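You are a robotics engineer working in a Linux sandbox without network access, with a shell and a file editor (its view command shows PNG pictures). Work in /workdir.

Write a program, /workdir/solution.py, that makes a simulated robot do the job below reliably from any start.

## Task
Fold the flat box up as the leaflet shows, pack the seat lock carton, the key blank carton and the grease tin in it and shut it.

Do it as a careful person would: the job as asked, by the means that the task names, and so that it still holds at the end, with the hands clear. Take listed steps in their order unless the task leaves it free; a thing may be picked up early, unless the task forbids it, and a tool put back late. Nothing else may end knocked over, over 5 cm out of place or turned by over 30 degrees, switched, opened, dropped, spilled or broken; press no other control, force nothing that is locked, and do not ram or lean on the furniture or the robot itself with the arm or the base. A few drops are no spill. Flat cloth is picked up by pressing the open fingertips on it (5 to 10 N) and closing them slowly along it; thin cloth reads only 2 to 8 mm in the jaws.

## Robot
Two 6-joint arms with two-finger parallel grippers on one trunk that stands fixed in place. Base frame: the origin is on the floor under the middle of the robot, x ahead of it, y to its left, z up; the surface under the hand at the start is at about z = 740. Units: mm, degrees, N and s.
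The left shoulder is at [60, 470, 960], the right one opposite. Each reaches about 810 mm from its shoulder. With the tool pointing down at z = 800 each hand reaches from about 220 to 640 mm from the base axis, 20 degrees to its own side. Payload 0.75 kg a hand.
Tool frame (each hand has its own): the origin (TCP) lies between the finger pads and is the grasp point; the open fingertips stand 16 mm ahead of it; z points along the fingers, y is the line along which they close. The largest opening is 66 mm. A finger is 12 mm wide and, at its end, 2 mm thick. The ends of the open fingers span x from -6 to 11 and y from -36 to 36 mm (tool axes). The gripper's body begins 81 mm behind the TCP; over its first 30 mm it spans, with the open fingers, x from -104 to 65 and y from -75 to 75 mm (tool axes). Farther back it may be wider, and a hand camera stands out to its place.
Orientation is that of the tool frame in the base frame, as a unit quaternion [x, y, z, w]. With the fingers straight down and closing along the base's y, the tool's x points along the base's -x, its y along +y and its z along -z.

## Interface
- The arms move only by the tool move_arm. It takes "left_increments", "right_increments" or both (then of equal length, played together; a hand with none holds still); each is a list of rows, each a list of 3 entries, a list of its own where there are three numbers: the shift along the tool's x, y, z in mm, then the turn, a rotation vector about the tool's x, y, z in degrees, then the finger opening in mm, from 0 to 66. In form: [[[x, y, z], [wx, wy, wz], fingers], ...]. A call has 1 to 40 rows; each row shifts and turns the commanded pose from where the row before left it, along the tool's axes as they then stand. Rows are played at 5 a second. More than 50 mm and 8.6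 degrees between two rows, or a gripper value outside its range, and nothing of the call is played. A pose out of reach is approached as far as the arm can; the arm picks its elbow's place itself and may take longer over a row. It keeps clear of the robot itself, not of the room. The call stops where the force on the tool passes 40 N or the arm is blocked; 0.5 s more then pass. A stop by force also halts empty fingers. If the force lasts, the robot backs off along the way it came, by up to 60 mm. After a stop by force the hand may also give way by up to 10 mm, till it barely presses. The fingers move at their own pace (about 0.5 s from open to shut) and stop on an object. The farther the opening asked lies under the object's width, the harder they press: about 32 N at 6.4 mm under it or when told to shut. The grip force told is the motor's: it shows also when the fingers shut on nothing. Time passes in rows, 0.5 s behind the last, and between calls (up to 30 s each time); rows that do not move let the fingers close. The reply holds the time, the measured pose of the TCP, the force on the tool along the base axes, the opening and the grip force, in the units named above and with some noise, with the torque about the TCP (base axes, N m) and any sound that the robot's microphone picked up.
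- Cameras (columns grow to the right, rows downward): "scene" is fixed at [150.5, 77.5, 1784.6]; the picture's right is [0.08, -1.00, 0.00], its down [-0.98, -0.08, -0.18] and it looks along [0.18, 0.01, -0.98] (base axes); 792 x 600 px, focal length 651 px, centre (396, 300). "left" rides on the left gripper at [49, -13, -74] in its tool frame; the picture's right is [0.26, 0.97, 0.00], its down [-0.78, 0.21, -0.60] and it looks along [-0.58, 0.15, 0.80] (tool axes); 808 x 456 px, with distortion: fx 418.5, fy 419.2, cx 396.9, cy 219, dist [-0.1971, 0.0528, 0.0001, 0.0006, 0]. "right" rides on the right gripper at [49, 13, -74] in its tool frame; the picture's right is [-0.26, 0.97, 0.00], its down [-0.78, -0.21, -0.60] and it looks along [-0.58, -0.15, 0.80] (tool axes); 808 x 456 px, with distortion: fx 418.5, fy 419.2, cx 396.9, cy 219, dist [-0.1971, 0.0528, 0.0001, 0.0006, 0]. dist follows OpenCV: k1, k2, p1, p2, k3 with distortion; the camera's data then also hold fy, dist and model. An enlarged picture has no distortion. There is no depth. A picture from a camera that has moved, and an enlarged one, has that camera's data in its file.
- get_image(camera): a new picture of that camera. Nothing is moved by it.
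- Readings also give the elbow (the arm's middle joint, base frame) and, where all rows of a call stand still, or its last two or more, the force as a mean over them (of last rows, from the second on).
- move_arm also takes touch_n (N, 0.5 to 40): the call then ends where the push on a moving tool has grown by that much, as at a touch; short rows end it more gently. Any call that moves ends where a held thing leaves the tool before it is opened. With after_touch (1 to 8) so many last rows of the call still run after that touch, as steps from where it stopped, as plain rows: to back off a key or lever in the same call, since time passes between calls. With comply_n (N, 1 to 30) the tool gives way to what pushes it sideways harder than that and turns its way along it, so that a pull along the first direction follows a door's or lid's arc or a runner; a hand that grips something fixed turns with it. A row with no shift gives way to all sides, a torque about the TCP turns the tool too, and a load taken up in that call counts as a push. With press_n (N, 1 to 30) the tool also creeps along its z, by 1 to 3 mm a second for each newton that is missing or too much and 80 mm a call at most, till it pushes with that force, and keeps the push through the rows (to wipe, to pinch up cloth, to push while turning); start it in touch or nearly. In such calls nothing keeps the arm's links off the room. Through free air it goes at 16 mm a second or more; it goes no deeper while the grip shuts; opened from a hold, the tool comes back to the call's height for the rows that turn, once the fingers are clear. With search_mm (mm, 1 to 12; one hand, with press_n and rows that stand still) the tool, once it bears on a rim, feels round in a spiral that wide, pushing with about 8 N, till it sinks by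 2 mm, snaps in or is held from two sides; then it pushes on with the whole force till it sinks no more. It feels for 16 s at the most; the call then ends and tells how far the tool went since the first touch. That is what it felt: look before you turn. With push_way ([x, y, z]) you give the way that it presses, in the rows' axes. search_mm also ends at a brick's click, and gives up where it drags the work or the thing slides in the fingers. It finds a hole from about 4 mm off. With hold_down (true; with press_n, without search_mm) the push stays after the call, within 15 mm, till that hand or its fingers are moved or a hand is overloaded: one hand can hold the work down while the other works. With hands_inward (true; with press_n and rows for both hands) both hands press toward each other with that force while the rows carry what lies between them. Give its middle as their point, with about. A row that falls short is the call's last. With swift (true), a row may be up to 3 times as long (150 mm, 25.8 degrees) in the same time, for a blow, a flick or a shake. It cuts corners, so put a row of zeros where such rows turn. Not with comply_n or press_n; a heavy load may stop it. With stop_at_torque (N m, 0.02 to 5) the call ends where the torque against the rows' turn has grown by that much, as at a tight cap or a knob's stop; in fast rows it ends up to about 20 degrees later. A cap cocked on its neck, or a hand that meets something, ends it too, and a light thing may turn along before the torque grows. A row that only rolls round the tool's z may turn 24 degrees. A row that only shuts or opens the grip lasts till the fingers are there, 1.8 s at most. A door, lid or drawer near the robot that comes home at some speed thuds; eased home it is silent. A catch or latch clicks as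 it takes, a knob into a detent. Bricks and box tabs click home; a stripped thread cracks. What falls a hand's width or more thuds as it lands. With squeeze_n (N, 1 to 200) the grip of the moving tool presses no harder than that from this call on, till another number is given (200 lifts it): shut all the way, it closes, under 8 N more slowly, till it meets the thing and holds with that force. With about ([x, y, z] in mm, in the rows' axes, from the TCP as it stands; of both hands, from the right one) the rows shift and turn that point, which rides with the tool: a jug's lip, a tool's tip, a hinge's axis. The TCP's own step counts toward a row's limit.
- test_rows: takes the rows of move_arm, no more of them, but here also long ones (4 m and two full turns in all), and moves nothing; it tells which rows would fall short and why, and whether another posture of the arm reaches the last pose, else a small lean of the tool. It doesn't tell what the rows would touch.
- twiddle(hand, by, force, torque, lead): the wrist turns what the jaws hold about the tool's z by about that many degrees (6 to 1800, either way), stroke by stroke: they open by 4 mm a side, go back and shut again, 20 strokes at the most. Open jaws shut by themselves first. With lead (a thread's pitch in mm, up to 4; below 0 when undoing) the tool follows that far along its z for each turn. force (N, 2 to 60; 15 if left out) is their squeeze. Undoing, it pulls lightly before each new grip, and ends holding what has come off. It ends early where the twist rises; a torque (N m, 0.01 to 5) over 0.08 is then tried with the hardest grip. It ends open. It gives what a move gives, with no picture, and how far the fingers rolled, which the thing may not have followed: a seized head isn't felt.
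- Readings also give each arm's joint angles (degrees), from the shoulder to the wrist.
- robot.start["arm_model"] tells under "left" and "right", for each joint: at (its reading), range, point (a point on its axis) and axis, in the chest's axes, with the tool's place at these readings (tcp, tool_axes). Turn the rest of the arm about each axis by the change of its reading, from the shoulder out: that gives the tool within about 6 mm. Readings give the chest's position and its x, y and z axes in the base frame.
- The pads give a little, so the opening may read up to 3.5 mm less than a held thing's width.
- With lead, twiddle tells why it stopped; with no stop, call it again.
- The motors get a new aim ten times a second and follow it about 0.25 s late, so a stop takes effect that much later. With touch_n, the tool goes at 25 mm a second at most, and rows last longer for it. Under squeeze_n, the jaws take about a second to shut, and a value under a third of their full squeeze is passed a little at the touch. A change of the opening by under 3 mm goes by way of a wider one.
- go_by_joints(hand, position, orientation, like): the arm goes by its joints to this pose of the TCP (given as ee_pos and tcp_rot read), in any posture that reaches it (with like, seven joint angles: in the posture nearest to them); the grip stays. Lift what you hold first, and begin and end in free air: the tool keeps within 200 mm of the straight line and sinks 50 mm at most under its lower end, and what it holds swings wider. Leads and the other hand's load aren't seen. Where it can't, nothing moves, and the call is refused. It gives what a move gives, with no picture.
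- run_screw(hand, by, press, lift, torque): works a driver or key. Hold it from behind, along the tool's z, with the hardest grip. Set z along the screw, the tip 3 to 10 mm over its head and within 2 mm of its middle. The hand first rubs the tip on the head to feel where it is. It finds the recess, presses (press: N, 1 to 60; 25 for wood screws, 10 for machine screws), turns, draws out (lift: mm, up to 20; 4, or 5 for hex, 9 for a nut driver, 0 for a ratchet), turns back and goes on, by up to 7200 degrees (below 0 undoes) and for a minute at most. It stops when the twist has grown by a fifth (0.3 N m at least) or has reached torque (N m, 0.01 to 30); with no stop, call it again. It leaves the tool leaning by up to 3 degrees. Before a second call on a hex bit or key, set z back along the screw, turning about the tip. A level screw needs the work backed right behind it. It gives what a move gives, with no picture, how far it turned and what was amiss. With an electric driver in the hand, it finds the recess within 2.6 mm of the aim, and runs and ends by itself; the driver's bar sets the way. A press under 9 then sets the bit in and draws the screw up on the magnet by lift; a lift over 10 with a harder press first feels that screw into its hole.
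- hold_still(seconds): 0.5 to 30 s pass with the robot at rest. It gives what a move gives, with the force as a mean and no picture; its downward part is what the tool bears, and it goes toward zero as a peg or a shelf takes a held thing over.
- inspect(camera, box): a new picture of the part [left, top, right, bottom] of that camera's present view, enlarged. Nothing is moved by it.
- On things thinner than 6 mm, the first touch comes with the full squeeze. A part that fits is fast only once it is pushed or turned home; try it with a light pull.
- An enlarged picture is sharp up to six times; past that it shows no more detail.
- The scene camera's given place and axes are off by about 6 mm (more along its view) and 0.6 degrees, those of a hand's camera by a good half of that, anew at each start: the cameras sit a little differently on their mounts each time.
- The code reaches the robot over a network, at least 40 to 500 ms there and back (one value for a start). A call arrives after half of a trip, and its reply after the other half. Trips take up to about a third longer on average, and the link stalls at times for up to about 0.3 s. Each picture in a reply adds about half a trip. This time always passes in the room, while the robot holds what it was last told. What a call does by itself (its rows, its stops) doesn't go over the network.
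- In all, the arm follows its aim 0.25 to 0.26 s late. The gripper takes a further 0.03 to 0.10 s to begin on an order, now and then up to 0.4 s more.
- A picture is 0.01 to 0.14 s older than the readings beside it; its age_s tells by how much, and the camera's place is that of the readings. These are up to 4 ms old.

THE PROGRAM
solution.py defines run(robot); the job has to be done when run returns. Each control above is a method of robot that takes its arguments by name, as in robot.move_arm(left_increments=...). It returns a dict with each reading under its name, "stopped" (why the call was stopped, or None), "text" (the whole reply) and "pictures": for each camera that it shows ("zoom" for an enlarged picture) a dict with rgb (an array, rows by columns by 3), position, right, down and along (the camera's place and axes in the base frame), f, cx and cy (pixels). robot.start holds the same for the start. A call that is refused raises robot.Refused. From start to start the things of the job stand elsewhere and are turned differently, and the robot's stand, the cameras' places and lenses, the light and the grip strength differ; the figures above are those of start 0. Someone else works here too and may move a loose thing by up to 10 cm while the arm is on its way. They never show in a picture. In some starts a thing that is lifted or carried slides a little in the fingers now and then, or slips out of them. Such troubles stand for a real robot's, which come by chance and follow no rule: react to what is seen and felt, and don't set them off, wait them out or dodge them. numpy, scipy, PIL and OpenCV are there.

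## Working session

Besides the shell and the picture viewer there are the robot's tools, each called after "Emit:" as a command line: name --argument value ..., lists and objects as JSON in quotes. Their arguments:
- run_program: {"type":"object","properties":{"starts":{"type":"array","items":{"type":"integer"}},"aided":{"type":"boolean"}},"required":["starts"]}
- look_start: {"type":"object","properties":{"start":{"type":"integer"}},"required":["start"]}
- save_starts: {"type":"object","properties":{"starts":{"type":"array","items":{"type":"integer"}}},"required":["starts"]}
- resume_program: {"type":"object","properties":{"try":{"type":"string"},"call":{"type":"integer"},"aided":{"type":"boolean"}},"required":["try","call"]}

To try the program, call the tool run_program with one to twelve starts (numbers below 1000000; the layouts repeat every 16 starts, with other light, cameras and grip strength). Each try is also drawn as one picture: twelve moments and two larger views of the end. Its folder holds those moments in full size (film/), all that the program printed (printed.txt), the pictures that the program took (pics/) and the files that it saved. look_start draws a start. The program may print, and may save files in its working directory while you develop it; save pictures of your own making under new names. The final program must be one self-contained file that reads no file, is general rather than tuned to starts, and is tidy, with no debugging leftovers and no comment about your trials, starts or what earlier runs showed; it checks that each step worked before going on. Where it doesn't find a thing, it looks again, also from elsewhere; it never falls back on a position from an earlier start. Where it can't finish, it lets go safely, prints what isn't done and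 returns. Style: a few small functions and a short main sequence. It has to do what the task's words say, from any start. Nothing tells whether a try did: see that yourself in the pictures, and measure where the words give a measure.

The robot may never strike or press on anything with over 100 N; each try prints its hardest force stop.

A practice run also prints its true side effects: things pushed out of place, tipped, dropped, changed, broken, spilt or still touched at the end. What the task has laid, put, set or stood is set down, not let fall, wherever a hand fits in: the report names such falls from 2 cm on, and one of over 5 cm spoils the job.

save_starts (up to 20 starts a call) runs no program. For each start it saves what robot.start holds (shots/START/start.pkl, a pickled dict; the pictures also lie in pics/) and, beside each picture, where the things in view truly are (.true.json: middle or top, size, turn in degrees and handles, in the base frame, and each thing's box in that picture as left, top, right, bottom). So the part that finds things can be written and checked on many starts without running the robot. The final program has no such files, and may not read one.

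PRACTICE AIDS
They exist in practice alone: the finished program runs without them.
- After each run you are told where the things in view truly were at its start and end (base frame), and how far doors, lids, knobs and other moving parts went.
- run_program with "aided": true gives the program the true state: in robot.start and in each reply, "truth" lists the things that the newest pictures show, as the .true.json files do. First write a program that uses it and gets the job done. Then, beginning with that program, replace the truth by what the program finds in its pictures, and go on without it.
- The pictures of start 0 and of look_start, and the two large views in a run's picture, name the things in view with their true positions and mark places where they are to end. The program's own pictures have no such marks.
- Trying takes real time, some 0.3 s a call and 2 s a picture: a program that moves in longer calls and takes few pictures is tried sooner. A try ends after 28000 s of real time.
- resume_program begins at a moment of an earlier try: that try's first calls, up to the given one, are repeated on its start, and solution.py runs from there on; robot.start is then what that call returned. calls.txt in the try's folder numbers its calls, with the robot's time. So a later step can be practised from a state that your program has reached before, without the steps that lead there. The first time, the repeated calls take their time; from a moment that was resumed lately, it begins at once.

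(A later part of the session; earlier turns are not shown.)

```bash
cd /workdir; ls; wc -l src/*
```

```text
bot.py
build
cal.py
cal0.py
col.py
d1.py
dry.py
dry2.py
dry3.py
dv.py
e1.py
e10.py
e11.py
e12.py
e13.py
e14.py
e15.py
e16.py
e17.py
e18.py
e19.py
e2.py
e20.py
e21.py
e22.py
e23.py
e24.py
e25.py
e26.py
e3.py
e4.py
e5.py
e6.py
e7.py
e8.py
e9.py
ed.py
fits0.pkl
geo.py
kin.py
lay.pkl
lay.py
lib0.py
mk
model.py
mont.py
p1.py
p2.py
pics
plot.py
rect0.py
runs
shape.py
shots
sk.py
sk2.py
solution.py
src
start0
t1.py
t10.py
t11.py
t12.py
t13.py
t14.py
t2.py
t3.py
t4.py
t5.py
t6.py
t7.py
t8.py
t9.py
tv1.py
v1.py
v2.py
v3.py
v4.py
v5.py
v6.py
vis.py
  259 src/a_arms.py
  390 src/b_vision.py
  380 src/c_job.py
  313 src/d_skills.py
   95 src/e_main.py
  117 src/z_dev.py
 1554 total
```

```bash
cd /workdir; cat src/a_arms.py
```

```text
"""Folds the flat box, packs the two cartons and the tin in it and shuts it.

Both arms are first calibrated on the flat blank with their hand cameras. From then on a hinged model of the
box is fitted to the pictures before and after every step, and a step is repeated until they show it done.
Card springs back, so every crease is bent well past the angle that it is to keep.
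Units are mm, degrees and N.
"""
import re
from itertools import product
from typing import NamedTuple

import cv2
import numpy as np
from scipy import ndimage
from scipy.optimize import least_squares
from scipy.spatial.transform import Rotation

X, Y, Z = np.eye(3)
ZERO = np.zeros(3)
TABLE = 740.0
DOWN = np.diag([-1.0, 1.0, -1.0])  # tool axes with the fingers down, closing along y
TIP = np.array([3.0, 0.0, 16.0])  # middle between the fingertips, in tool axes


class Setback(Exception):
    """A step went wrong and may be tried again."""


class Unfinished(Exception):
    """The job cannot be finished."""


def turn(vector):
    """Rotation matrix of a rotation vector."""
    return cv2.Rodrigues(np.radians(vector))[0]


def turn_vector(matrix):
    return Rotation.from_matrix(matrix).as_rotvec(degrees=True)


def cos_sin(angle):
    return np.cos(np.radians(angle)), np.sin(np.radians(angle))


def raised(direction, angle):
    """A level direction, swung upward by an angle."""
    cos, sin = cos_sin(angle)
    return cos * direction + sin * Z


def unit(vector):
    return vector / (np.linalg.norm(vector, axis=-1, keepdims=True) + 1e-9)


# ---------------------------------------------------------------------------------------------------- arms

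class Way(NamedTuple):
    """A pose of a hand, its opening, and the force that it is to exert at a point."""
    place: np.ndarray
    axes: np.ndarray
    width: float
    force: np.ndarray = ZERO
    point: np.ndarray = ZERO

    def moved(self, shift):
        return Way(self.place + shift, self.axes, self.width)

    def at_least(self, height):
        return self.moved(max(0.0, TABLE + height - self.place[2]) * Z)


def line(start, end, step=22, swing=5):
    """Evenly spaced ways that lead from one pose to another."""
    shift, spin = end.place - start.place, turn_vector(start.axes.T @ end.axes)
    count = int(np.ceil(max(1, np.linalg.norm(shift) / step, np.linalg.norm(spin) / swing)))
    return [Way(start.place + k * shift, start.axes @ turn(k * spin), end.width)
            for k in np.arange(1, count + 1) / count]


def route(start, end, height):
    """Up to a height over the table and across, till over the end pose."""
    up = start.at_least(height)
    return line(start, up) + line(up, end.at_least(height), 30, 6)


class Arm:
    """Kinematics of one arm, and the commands that make its soft joints go where they should."""
    HINGES = (Z, Y, Y, X, Y, X)
    LINKS = np.array([(0, 0, 0), (60, 0, 300), (300, 0, 0), (0, 0, 0), (0, 0, 0), (200, 0, 0)], float)
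    FLANGE = np.array([[0, 0, 1.0], [0, 1, 0], [-1, 0, 0]])
    LOW = np.array([-175, -104, 32, -175, 6, -175])
    HIGH = np.array([175, 70, 178, 175, 126, 175])
    STIFFNESS = np.radians([80, 250, 200, 50, 100, 12])  # N m per degree
    FRICTION = np.array([[.15, .82, .47, .21, .24, .2], [0, .17, .04, 0, 0, 0]])  # degrees, and per 100 mm of reach
    SAG = np.array([[0, 1.04, .46, 0, 0, 0], [0, .18, .15, 0, 0, 0]])
    DOUBT = np.repeat([2, 2, 5, .5, 3.3, .35], 3)  # of the joints' zeros, the base's pose and the camera's pose

    def __init__(self, name, reading):
        self.name = name
        self.side = 1 if name == "left" else -1
        self.shoulder = np.array([60.0, 470.0 * self.side, 960.0])
        self.error = np.zeros(18)
        self.bias, self.samples = np.zeros((2, 6))
        self.adopt(reading)

    def chain(self, joints):
        """Place and axes of the TCP, and the origin and axis of every joint."""
        place, axes, origins, hinges = self.shoulder, np.eye(3), [], []
        for angle, hinge, link in zip(joints - [0, 0, 90, 0, 0, 0], self.HINGES, self.LINKS):
            origins.append(place)
            hinges.append(axes @ hinge)
            axes = axes @ turn(angle * hinge)
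            place = place + axes @ link
        return place, axes @ self.FLANGE, np.array(origins), np.array(hinges)

    def inverse(self, place, axes):
        wrist = place - 200 * axes[:, 2] - self.shoulder
        span, upper = np.linalg.norm(wrist), np.hypot(60, 300)
        heading, rise = np.degrees([np.arctan2(wrist[1], wrist[0]), np.arcsin(wrist[2] / span)])
        cosines = (span ** 2 + 60 ** 2) / (2 * upper * span), (span ** 2 - 60 ** 2) / (600 * span)
        at_shoulder, at_wrist = np.degrees(np.arccos(np.clip(cosines, -1, 1)))
        lean, pitch = np.degrees(np.arctan2(300, 60)) - rise - at_shoulder, at_wrist - rise
        rest = (turn(heading * Z) @ turn(pitch * Y)).T @ axes @ self.FLANGE.T
        bend = np.arccos(np.clip(rest[0, 0], -1, 1))
        return np.r_[heading, lean, pitch + 90 - lean,
                     np.degrees([np.arctan2(rest[1, 0], -rest[2, 0]), bend, np.arctan2(rest[0, 1], rest[0, 2])])]

    def read(self, reading):
        """The pose as the motors tell it."""
        return (np.array(reading[self.name + "_ee_pos"], float),
                Rotation.from_quat(reading[self.name + "_tcp_rot"]).as_matrix())

    def true_pose(self, joints, error):
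        place, axes = self.chain(joints + error[:6])[:2]
        tilt = turn(error[9:12])
        return self.shoulder + error[6:9] + tilt @ (place - self.shoulder), tilt @ axes

    def true_camera(self, told, reading, error):
        place, axes = self.read(reading)
        true_place, true_axes = self.true_pose(self.inverse(place, axes), error)
        return told._replace(place=true_place + true_axes @ (axes.T @ (told.place - place) + error[12:15]),
                             axes=true_axes @ turn(error[15:]) @ axes.T @ told.axes)

    def solve(self, way):
        """The joint readings at which the hand truly has this pose."""
        back = turn(self.error[9:12]).T
        place = self.shoulder + back @ (way.place - self.shoulder - self.error[6:9])
        return self.inverse(place, back @ way.axes) - self.error[:6]

    def margin(self, ways):
        """How far a path keeps from the joints' limits; below zero where the arm cannot follow it."""
        joints = np.array([self.solve(way) for way in ways])
        jump = np.abs(np.diff(joints, axis=0)).max(initial=0)
        return min((joints - self.LOW).min() - 1.5, (self.HIGH - joints).min() - 1.5, 60 - jump)

    def adopt(self, reading):
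        """Takes the arm to be commanded to where it is, as it is at the start and after a stop."""
        self.joints, self.heading, self.unsure = self.inverse(*self.read(reading)), np.zeros(6), True
        self.opening = reading[self.name + "_width"]
        self.commanded = self.command(Way(*self.true_pose(self.joints, self.error), self.opening))

    def command(self, way):
        """The pose to ask for: beyond the way by the joints' friction and by what they give under the force."""
        joints = self.solve(way)
        self.heading = np.clip(self.heading + (joints - self.joints) / 0.12, -1, 1)
        self.joints, self.way = joints, way
        change = way.width - self.opening
        if abs(change) > 1.8:  # a step of under 3 mm would go by way of a wider opening
            self.opening = float(np.clip(self.opening + np.sign(change) * max(3.1, abs(change)), 0, 66))
        place, _, origins, hinges = self.chain(joints)
        reach = np.array([1, (np.linalg.norm((origins[3] - origins[0])[:2]) - 450) / 100])
        levers = (place - origins + way.point - way.place) / 1000
        give = (np.cross(levers, way.force) * hinges).sum(1) / self.STIFFNESS
        return self.chain(joints + give + reach @ self.FRICTION * self.heading - reach @ self.SAG - self.bias)[:2]

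    def learn(self, reading):
        """After a free move, takes up what the joints have missed their aim by."""
        miss = self.inverse(*self.read(reading)) - self.joints
        self.unsure |= np.abs(miss).max() > 2
        turned = (np.abs(self.heading) > 0.99) & (not self.unsure)
        self.samples = self.samples + turned
        self.bias = self.bias + turned * np.maximum(0.3, 1 / (self.samples + 0.2)) * np.clip(miss, -1, 1)


def rows_for(step):
    """The rows of move_arm that take each arm to its way."""
    moves = {}
    for arm, way in step.items():
        (place, axes), arm.commanded = arm.commanded, arm.command(way)
        moves[arm] = axes.T @ (arm.commanded[0] - place), turn_vector(axes.T @ arm.commanded[1])
    count = 1 + int(max(max(np.linalg.norm(shift) / 48, np.linalg.norm(spin) / 8.3) for shift, spin in moves.values()))
    return [{arm: [(turn(-spin * k / count) @ shift / count).tolist(), (spin / count).tolist(), arm.opening]
             for arm, (shift, spin) in moves.items()} for k in range(count)]


class Rig:
    """The robot's two arms, moved by their true poses in the base frame."""

    def __init__(self, robot):
        self.robot, self.reading = robot, robot.start
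        self.arms = [Arm(name, robot.start) for name in ("left", "right")]
        self.clicks = 0

    def send_rows(self, rows, **options):
        """Plays rows for some arms. Tells why they were stopped; both arms are then commanded to where they are."""
        increments = {arm.name + "_increments": [row[arm] for row in rows] for arm in rows[0]}
        self.reading = self.robot.move_arm(**increments, **options)
        self.clicks += "".join(re.findall("heard: .*", self.reading["text"])).count("click")
        stop = self.reading["stopped"] or ("out of reach" in self.reading["text"] and "out of reach")
        for arm in self.arms if stop else ():
            arm.adopt(self.reading)
        return stop

    def play(self, paths, carrying=False):
        """Moves arms along lists of ways, together. Card that lets go of a finger is no reason to give up."""
        for arm, ways in paths.items():
            if arm.margin(ways) < 0:
                raise Setback(f"out of the {arm.name} arm's reach")
        length = max(len(ways) for ways in paths.values())
        steps = [{arm: ways[min(i, len(ways) - 1)] for arm, ways in paths.items()} for i in range(length)]
        rows = [(i, row) for i, step in enumerate(steps) for row in rows_for(step)]
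        for first in range(0, len(rows), 40):
            ends = {arm: arm.way for arm in self.arms}
            stop = self.send_rows([row for _, row in rows[first:first + 40]])
            if stop and (carrying or "held thing" not in stop):
                raise Setback(stop)
            if stop:
                row = first + int(re.search(r"stopped in row (\d+)", self.reading["text"]).group(1))
                rest = steps[rows[min(row, len(rows) - 1)][0]:]
                return self.play({arm: [step.get(arm, ends[arm]) for step in rest] for arm in self.arms})

    def glide(self, paths, carrying=False):
        """Moves through free air, which also shows how the joints follow."""
        self.play(paths, carrying)
        for arm in paths:
            arm.learn(self.reading)

    def resume(self, arm):
        """In free air, tells the robot the pose from which the arm's next rows are counted."""
        place, axes = arm.commanded
        self.reading = self.robot.go_by_joints(
            hand=arm.name, position=place.tolist(), orientation=Rotation.from_matrix(axes).as_quat().tolist(),
            like=self.reading[arm.name + "_joint angles"])
        arm.heading, arm.unsure = np.zeros(6), False

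    def go(self, arm, way, step=22):
        self.glide({arm: line(arm.way, way, step)})

    def travel(self, arm, way, height=130, carrying=False):
        """Up, across and down to a pose, slowly at the end."""
        self.glide({arm: route(arm.way, way, height)}, carrying)
        self.glide({arm: line(arm.way, way.moved(12 * Z), 20) + [way.moved(5 * Z), way]}, carrying)

    def grip(self, arm, width, squeeze=200):
        """Moves only the fingers, and tells the opening that they come to."""
        arm.way, arm.opening = arm.way._replace(width=width), width
        self.send_rows([{arm: [[0, 0, 0], [0, 0, 0], width]}], squeeze_n=squeeze)
        return self.reading[arm.name + "_width"]
```

```bash
cd /workdir; cat src/b_vision.py
```

```text
# ------------------------------------------------------------------------------------------------- the box
# Box axes: the origin is on the table under the middle of the base, x points away from the robot and y
# toward the lid. With the lid on the robot's right they are a mirror image, and the arms swap roles.

CARD = 2.8
SIDES = {"far": 1, "near": -1}


class Panel(NamedTuple):
    parent: str
    pivot: tuple
    axis: np.ndarray
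    outline: list


def both_halves(half):
    return half + [(-x, y) for x, y in reversed(half)]


def one_half(points, sign):
    return [(sign * x, y) for x, y in points][::sign]


PANELS = {
    "base": Panel(None, (0, 0), X, both_halves([(81.5, -69.1), (81.5, 69.2)])),
    "front": Panel("base", (0, -69.1), -X, both_halves([(83.2, -116), (83.2, -69.1)])),
    "top": Panel("front", (0, -116), -X, both_halves([(79, -122.9), (79, -116)])),
    "inner": Panel("top", (0, -122.9), -X,
                   both_halves([(26, -167), (28, -170.3), (60, -170.3), (62, -167), (76, -167), (79, -122.9)])),
    "back": Panel("base", (0, 69.2), X, both_halves([(81.5, 69.2), (81.5, 116.2)])),
    "lid": Panel("back", (0, 116.2), X, both_halves([(77.8, 116.2), (77.8, 244)])),
    "flap": Panel("lid", (0, 244), X, both_halves([(72, 244), (60.6, 282.6)])),
}
for _name, _sign in SIDES.items():
    PANELS[_name + " side"] = Panel("base", (81.5 * _sign, 0), -_sign * Y, one_half(
        [(81.5, -66.3), (128.5, -66.3), (128.5, 66.3), (81.5, 66.3)], _sign))
    PANELS[_name + " front ear"] = Panel(_name + " side", (0, -65.7), -X, one_half(
        [(84.6, -125), (117, -125), (126.8, -105.5), (126.8, -65.7), (84.6, -65.7)], _sign))
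    PANELS[_name + " back ear"] = Panel(_name + " side", (0, 65.7), X, one_half(
        [(84.6, 65.7), (126.8, 65.7), (126.8, 100.6), (117, 120.2), (84.6, 120.2)], _sign))
    PANELS[_name + " wing"] = Panel("lid", (76.9 * _sign, 0), -_sign * Y, one_half(
        [(76.9, 122.8), (84, 123.7), (92.4, 128.8), (101, 137.6), (108.5, 149.5), (116, 165), (116, 222.3),
         (76.9, 237)], _sign))


def rim_samples():
    """Points along all panels' rims: their panel, place, outward normal and whether the card is cut there."""
    samples = []
    for index, (name, panel) in enumerate(PANELS.items()):
        hinged = [other for other in PANELS.values() if other.parent and (other is panel or other.parent == name)]
        corners = np.c_[panel.outline, np.zeros(len(panel.outline))]
        for start, end in zip(corners, np.roll(corners, -1, 0)):
            length, along = np.linalg.norm(end - start), unit(end - start)
            for distance in np.linspace(2, length - 2, int(length / 5) + 1) if length > 5 else ():
                point = start + distance * along
                cut = all(np.linalg.norm(np.cross(point - (*other.pivot, 0), other.axis)) > 1.5 for other in hinged)
                samples.append((index, point, np.cross(along, Z), cut))
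    return [np.array(column) for column in zip(*samples)]


RIM_PANEL, RIM_POINT, RIM_NORMAL, RIM_CUT = rim_samples()


class Box:
    """Where the box lies (x, y, yaw), on which side its lid is, and how far each panel is folded."""

    def __init__(self, lid, state):
        self.lid, self.state = lid, state
        self.origin = np.array([self["x"], self["y"], TABLE])
        self.axes = turn(self["yaw"] * Z) @ np.diag([1.0, lid, 1.0])
        frames = {None: (self.axes, self.origin)}
        for name, panel in PANELS.items():
            axes, shift = frames[panel.parent]
            fold, pivot = turn(self[name] * panel.axis), np.array([*panel.pivot, CARD / 2])
            frames[name] = axes @ fold, shift + axes @ (pivot - fold @ pivot)
        self.turns, self.shifts = (np.array(column) for column in zip(*list(frames.values())[1:]))

    def __getitem__(self, name):
        return self.state.get(name, 0.0)

    def changed(self, changes):
        return Box(self.lid, {**self.state, **changes})

    def world(self, way):
        """A way given in box axes, in the base frame."""
        return Way(self.origin + self.axes @ way.place, self.axes @ way.axes @ np.diag([1, self.lid, 1]),
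                   way.width, self.axes @ way.force, self.origin + self.axes @ way.point)

    def rim(self, level=CARD / 2, chosen=slice(None)):
        """The rim samples at a level within the card: places, outward normals and their panels' normals."""
        turns = self.turns[RIM_PANEL[chosen]]
        faces = turns[:, :, 2]
        places = np.einsum("nij,nj->ni", turns, RIM_POINT[chosen]) + self.shifts[RIM_PANEL[chosen]]
        return places + np.reshape(level, (-1, 1)) * faces, np.einsum("nij,nj->ni", turns, RIM_NORMAL[chosen]), faces

    def slabs(self):
        """The corners of each panel."""
        return [np.array([(*corner, level) for corner in panel.outline for level in (0, CARD)]) @ axes.T + shift
                for panel, axes, shift in zip(PANELS.values(), self.turns, self.shifts)]


# ------------------------------------------------------------------------------------------------ pictures

class Camera(NamedTuple):
    """A pinhole camera; its axes are right, down and along."""
    place: np.ndarray
    axes: np.ndarray
    focal: float
    centre: np.ndarray

    def project(self, points):
        local = (points - self.place) @ self.axes
        return self.centre + self.focal * local[..., :2] / np.maximum(local[..., 2:], 10)

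    def on_plane(self, pixels, height):
        """Where the rays through these pixels meet a level plane."""
        rays = np.concatenate([pixels - self.centre, np.full((*pixels.shape[:-1], 1), self.focal)], -1) @ self.axes.T
        return self.place + rays * (height - self.place[2]) / rays[..., 2:]


def sample(image, pixels):
    pixels = pixels.astype(np.float32)
    return cv2.remap(image, pixels[..., 0], pixels[..., 1], cv2.INTER_LINEAR)


def disc(radius):
    return cv2.getStructuringElement(cv2.MORPH_ELLIPSE, (2 * int(radius) + 1,) * 2)


def grown(mask, radius):
    return ndimage.distance_transform_edt(~mask) <= radius


def pinhole(picture):
    """A picture of the robot as colours and a camera without distortion."""
    axes = Rotation.from_matrix(np.stack([picture[name] for name in ("right", "down", "along")], 1)).as_matrix()
    rgb, focal, centre = picture["rgb"], picture["f"], np.array([picture["cx"], picture["cy"]]) - 0.5
    if "dist" in picture:
        lens = np.array([[focal, 0, centre[0]], [0, picture["fy"], centre[1]], [0, 0, 1]])
        focal = 0.9 * focal
        ideal = np.array([[focal, 0, centre[0]], [0, focal, centre[1]], [0, 0, 1]])
        rgb = cv2.undistort(rgb, lens, np.array(picture["dist"], float), None, ideal)
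    return rgb, Camera(np.array(picture["position"], float), axes, focal, centre)


class View:
    """A picture, with the colour measures that tell card, table, goods and robot apart."""

    def __init__(self, rgb, camera):
        self.rgb, self.camera = rgb, camera
        self.pixel = (camera.place[2] - TABLE) / camera.focal / max(0.5, -camera.axes[2, 2])  # mm on the table
        self.red, self.green, self.blue = cv2.split(np.log(cv2.GaussianBlur(np.float32(rgb), (0, 0), 0.8) + 4))
        self.tan = self.red - self.blue
        shade = np.percentile(self.red, 85) - self.red
        self.goods = {"red": self.red - self.green > 0.55, "blue": self.tan < -0.5,
                      "yellow": (self.green - self.blue > 0.62) & (self.red - self.green < 0.4)}
        goods = cv2.morphologyEx(np.any(list(self.goods.values()), 0).astype(np.uint8), cv2.MORPH_OPEN, disc(1))
        grey = self.tan < np.percentile(self.tan[shade < 0.65], 30) + 0.05
        robot = (shade > np.where(grey, 0.65, 1.2)) & (goods == 0)
        self.robot = cv2.dilate(cv2.morphologyEx(robot.astype(np.uint8), cv2.MORPH_OPEN, disc(3)), disc(3)) > 0
        self.clear = ~self.robot & (cv2.dilate(goods, disc(3)) == 0)

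    def from_above(self):
        """The table as this camera would show it if it looked straight down, at 4 mm a pixel."""
        place = self.camera.place
        camera = Camera(place, np.stack([-Y, -X, -Z], 1), (place[2] - TABLE) / 4, (np.array([640, 760]) - place[1::-1]) / 4)
        pixels = np.moveaxis(np.mgrid[:170, :320][::-1], 0, -1)
        smooth = cv2.GaussianBlur(self.rgb, (0, 0), max(0.3, 1.2 / self.pixel))
        return View(sample(smooth, self.camera.project(camera.on_plane(pixels, TABLE))), camera)

    def covered(self, solids):
        """The pixels that some convex solids cover."""
        mask = np.zeros(self.tan.shape, np.uint8)
        for corners in solids:
            cv2.fillConvexPoly(mask, cv2.convexHull(np.int32(16 * self.camera.project(corners))), 1, shift=4)
        return mask > 0

    def cardness(self, box):
        """From 1 on card to -1 on the table, whose colour is taken from round the box; 0 where it is hidden."""
        inside = self.covered(box.slabs())
        ring = grown(inside, 50 / self.pixel) & ~inside & self.clear
        level = np.percentile(self.tan[ring if ring.any() else self.clear], 40)
        return np.float32(np.clip((self.tan - level - 0.11) / 0.06, -1, 1) * self.clear)

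    def flutes(self):
        """High along the dark cut edges of raised card."""
        lines = cv2.morphologyEx(self.red, cv2.MORPH_BLACKHAT, disc(max(2, 3 / self.pixel)))
        lines = cv2.GaussianBlur(lines, (0, 0), 1.2 / self.pixel)
        return np.float32((np.clip(lines / 0.2, 0, 1) - 0.25) * self.clear)


def locate(views, box, swing):
    """Searches the table for the box's outline, turned by up to `swing`. Gives the best match and its share."""
    tops = [view.from_above() for view in views]
    maps = [cv2.copyMakeBorder(top.cardness(box), *[80] * 4, cv2.BORDER_CONSTANT) for top in tops]
    shifts = 4.0 * np.stack([np.mgrid[80:-81:-1, 80:-81:-1][axis] for axis in (0, 1)], -1)
    best = -np.inf, box
    for spin in np.arange(-swing, swing + 1, 3):
        guess = box.changed({"yaw": box["yaw"] + spin})
        score = area = 0
        for top, cardness in zip(tops, maps):
            inside = top.covered(guess.slabs())
            score = score + cv2.matchTemplate(cardness, np.float32(2.0 * inside - grown(inside, 6)), cv2.TM_CCORR)
            area += grown(inside, 6).sum()
        score = score / area - 2e-4 * (np.linalg.norm(shifts, axis=-1) + 2 * abs(spin)) * (swing < 90)
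        if score.max() > best[0]:
            x, y = guess.origin[:2] + shifts.reshape(-1, 2)[score.argmax()]
            best = score.max(), guess.changed({"x": x, "y": y})
    return best[1], best[0]


def find_folds(views, box, expected):
    """Searches the angles of some panels: first on the way to those expected, then each by itself."""
    maps = [(view, view.cardness(box), view.flutes()) for view in views]

    def match(guess, names):
        cut = RIM_CUT & np.isin(RIM_PANEL, [i for i, (name, panel) in enumerate(PANELS.items())
                                            if name in names or panel.parent in names])
        (places, normals, _), slabs = guess.rim(chosen=cut), guess.slabs()
        total = 0
        for view, cardness, flutes in maps:
            facing = np.clip((unit(view.camera.place - places) * normals).sum(1), 0, 1)
            total += cardness[view.covered(slabs)].sum() * view.pixel ** 2
            total += 30 * facing @ sample(flutes, view.camera.project(places)[None])[0]
        return total

    found = max((box.changed({name: box[name] + share * (angle - box[name]) for name, angle in expected.items()})
                 for share in np.arange(0, 1.4, 0.05)), key=lambda guess: match(guess, expected))
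    for name in expected:
        found = max((found.changed({name: max(0.0, found[name] + change)}) for change in range(-24, 25, 3)),
                    key=lambda guess: match(guess, [name]) - 3 * abs(guess[name] - found[name]))
    return found


class Edges(NamedTuple):
    """Where a picture shows some of the box's rim samples, measured across the rim."""
    chosen: np.ndarray
    levels: np.ndarray
    pixels: np.ndarray
    normals: np.ndarray

    def misses(self, camera, box):
        return ((camera.project(box.rim(self.levels, self.chosen)[0]) - self.pixels) * self.normals).sum(1)


def find_edges(view, box, reach):
    """Looks up to `reach` pixels to either side of the box's outline for the step from card to table."""
    places, normals, faces = box.rim()
    sight = view.camera.place - places
    levels = CARD * (((sight * faces).sum(1) > 0) != ((sight * normals).sum(1) > 0))
    places = box.rim(levels)[0]
    pixels = view.camera.project(places)
    across = unit(view.camera.project(places + np.cross(faces, normals)) - pixels)[:, ::-1] * [1, -1]
    inside = np.float32(view.covered(box.slabs()))
    before, behind = sample(inside, pixels + np.array([-2, 2])[:, None, None] * across)
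    across *= np.sign(before - behind)[:, None]
    outer = (abs(before - behind) > 0.5) & (sample(inside, (pixels + 7 * across)[None])[0] == 0)

    offsets = np.arange(-reach - 5, reach + 6)
    probes = pixels[:, None] + offsets[:, None] * across[:, None]
    steps = ndimage.correlate1d(sample(view.tan, probes), np.array([1, 1, 1, 1, 0, -1, -1, -1, -1]) / 4)[:, 4:-4]
    clear = ndimage.minimum_filter1d(sample(np.float32(view.clear), probes), 9)[:, 5:-5] > 0.9
    left, middle, right = steps[:, :-2], steps[:, 1:-1], steps[:, 2:]
    peaks = (middle >= left) & (middle > right) & (middle > 0.08) & clear
    best = np.arange(len(pixels)), (peaks * np.minimum(middle, 0.3) * (1 - 0.4 * abs(offsets[5:-5]) / reach)).argmax(1)
    found = offsets[5:-5][best[1]] + 0.5 * ((left - right) / (left - 2 * middle + right - 1e-9))[best]
    chosen = np.flatnonzero(outer & peaks.any(1))
    return Edges(chosen, levels[chosen], (pixels + found[:, None] * across)[chosen], across[chosen])


def fit_box(views, box, loose):
    """Fits the box's place and its loose panels to its outline. Also gives how many rim samples agree."""
    names = ["x", "y", "yaw", *loose]
    start = np.array([box[name] for name in names])
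    doubt = np.array([8, 8, 3] + [3] * len(loose))
    for reach in (10, 5, 2.5):
        found = [(view, find_edges(view, box, int(reach / view.pixel) + 1)) for view in views]

        def misses(values):
            guess = box.changed(dict(zip(names, values)))
            return np.concatenate([edges.misses(view.camera, guess) * view.pixel * weight
                                   for (view, edges), weight in zip(found, (1, 0.4, 0.4))] + [(values - start) / doubt])

        fit = least_squares(misses, [box[name] for name in names], loss="cauchy", f_scale=reach / 4, xtol=1e-4)
        box = box.changed(dict(zip(names, fit.x)))
    return box, (abs(fit.fun[:-len(names)]) < 1).sum()


# --------------------------------------------------------------------------------------------- calibration

class Stand:
    """The mount of the scene camera."""
    name = "scene"
    DOUBT = np.array([4, 4, 8, .5, .5, .5])

    def __init__(self):
        self.error = np.zeros(6)

    def true_camera(self, told, reading, error):
        return told._replace(place=told.place + error[:3], axes=turn(error[3:]) @ told.axes)


class Shot(View):
    """A view from a camera on the stand or on an arm, placed by what is known of that mount's errors."""

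    def __init__(self, mount, picture, reading):
        rgb, self.told = pinhole(picture)
        self.mount, self.reading = mount, reading
        super().__init__(rgb, self.camera_for(mount.error))

    def camera_for(self, error):
        return self.mount.true_camera(self.told, self.reading, error)


def adjust(sightings, box, scale):
    """Fits the mounts' errors and the blank's place to the edges seen in some shots."""
    mounts = list(dict.fromkeys(shot.mount for shot in sightings))
    splits = np.cumsum([len(mount.error) for mount in mounts])

    def unpack(values):
        *errors, place = np.split(values, splits)
        return dict(zip(mounts, errors)), box.changed(dict(zip(("x", "y", "yaw"), place)))

    def misses(values):
        errors, guess = unpack(values)
        seen = np.concatenate([edges.misses(shot.camera_for(errors[shot.mount]), guess)
                               for shot, edges in sightings.items()])
        return np.concatenate([np.arctan(seen / scale) * scale] + [3 * errors[m] / m.DOUBT for m in mounts])

    start = np.concatenate([mount.error for mount in mounts] + [[box["x"], box["y"], box["yaw"]]])
    errors, box = unpack(least_squares(misses, start, max_nfev=8, x_scale="jac").x)
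    for shot in sightings:
        shot.mount.error = errors[shot.mount]
        shot.camera = shot.camera_for(shot.mount.error)
    return box


# --------------------------------------------------------------------------------------------------- goods

class Item(NamedTuple):
    """One of the things to pack; where it is, its place is the middle of its underside."""
    name: str
    colour: str
    size: tuple
    place: np.ndarray = None
    yaw: float = 0.0

    @property
    def round(self):
        return self.size[0] == self.size[1]

    def corners(self):
        ring = np.transpose(cos_sin(np.arange(0, 360, 15))) if self.round else product((-1, 1), repeat=2)
        corners = np.array([(x / 2, y / 2, z) for x, y in ring for z in (0, 1)]) * self.size
        return corners @ turn(self.yaw * Z).T + self.place


ITEMS = (Item("grease tin", "red", (44, 44, 20)), Item("key blank carton", "yellow", (62, 34, 18)),
         Item("seat lock carton", "blue", (85, 42, 22)))


def find_item(view, item):
    """The item as it best fits the largest patch of its colour within reach, or None."""
    mask = cv2.morphologyEx(np.uint8(view.goods[item.colour]), cv2.MORPH_OPEN, disc(0.7 / view.pixel))
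    mask = cv2.morphologyEx(mask, cv2.MORPH_CLOSE, disc(max(1, 7 / view.pixel)))
    patches = [hull[:, 0] for hull in map(cv2.convexHull, cv2.findContours(mask, cv2.RETR_EXTERNAL, 1)[0])]
    grounds = [np.float32(view.camera.on_plane(patch, TABLE + item.size[2] / 2)[:, :2]) for patch in patches]
    areas = [cv2.contourArea(ground) * (abs(ground.mean(0) - (450, 0)) < (330, 640)).all() for ground in grounds]
    if max(areas, default=0) < 0.3 * item.size[0] * item.size[1]:
        return None
    patch, (middle, _, slant) = patches[np.argmax(areas)], cv2.minAreaRect(grounds[np.argmax(areas)])
    ways = np.transpose(cos_sin(np.arange(0, 360, 10)))
    hidden = sample(np.float32(view.robot), (patch[(patch @ ways.T).argmax(0)] + 3 * ways)[None])[0]

    def beyond(values):
        outline = view.camera.project(item._replace(place=values[:3], yaw=values[3]).corners())
        return ((outline @ ways.T).max(0) - (patch @ ways.T).max(0) - values[4]) * view.pixel

    def misses(values):
        """Glare and whatever lies in front take away from the patch, so it may fall short of the outline."""
        gaps = beyond(values)
        gaps = np.where(gaps > 0, np.arctan(gaps) * (1 - 0.6 * hidden), gaps)
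        return np.r_[gaps, (values[2] - TABLE) / 3, values[4] - 0.7]

    fit = min((least_squares(misses, [*middle, TABLE, yaw, 0], loss="soft_l1") for yaw in (slant, slant + 90)),
              key=lambda fit: fit.cost)
    agrees = np.mean(abs(beyond(fit.x)) < 1 + view.pixel) > 0.55 and beyond(fit.x).min() > -5
    return item._replace(place=fit.x[:3], yaw=fit.x[3]) if agrees else None
```

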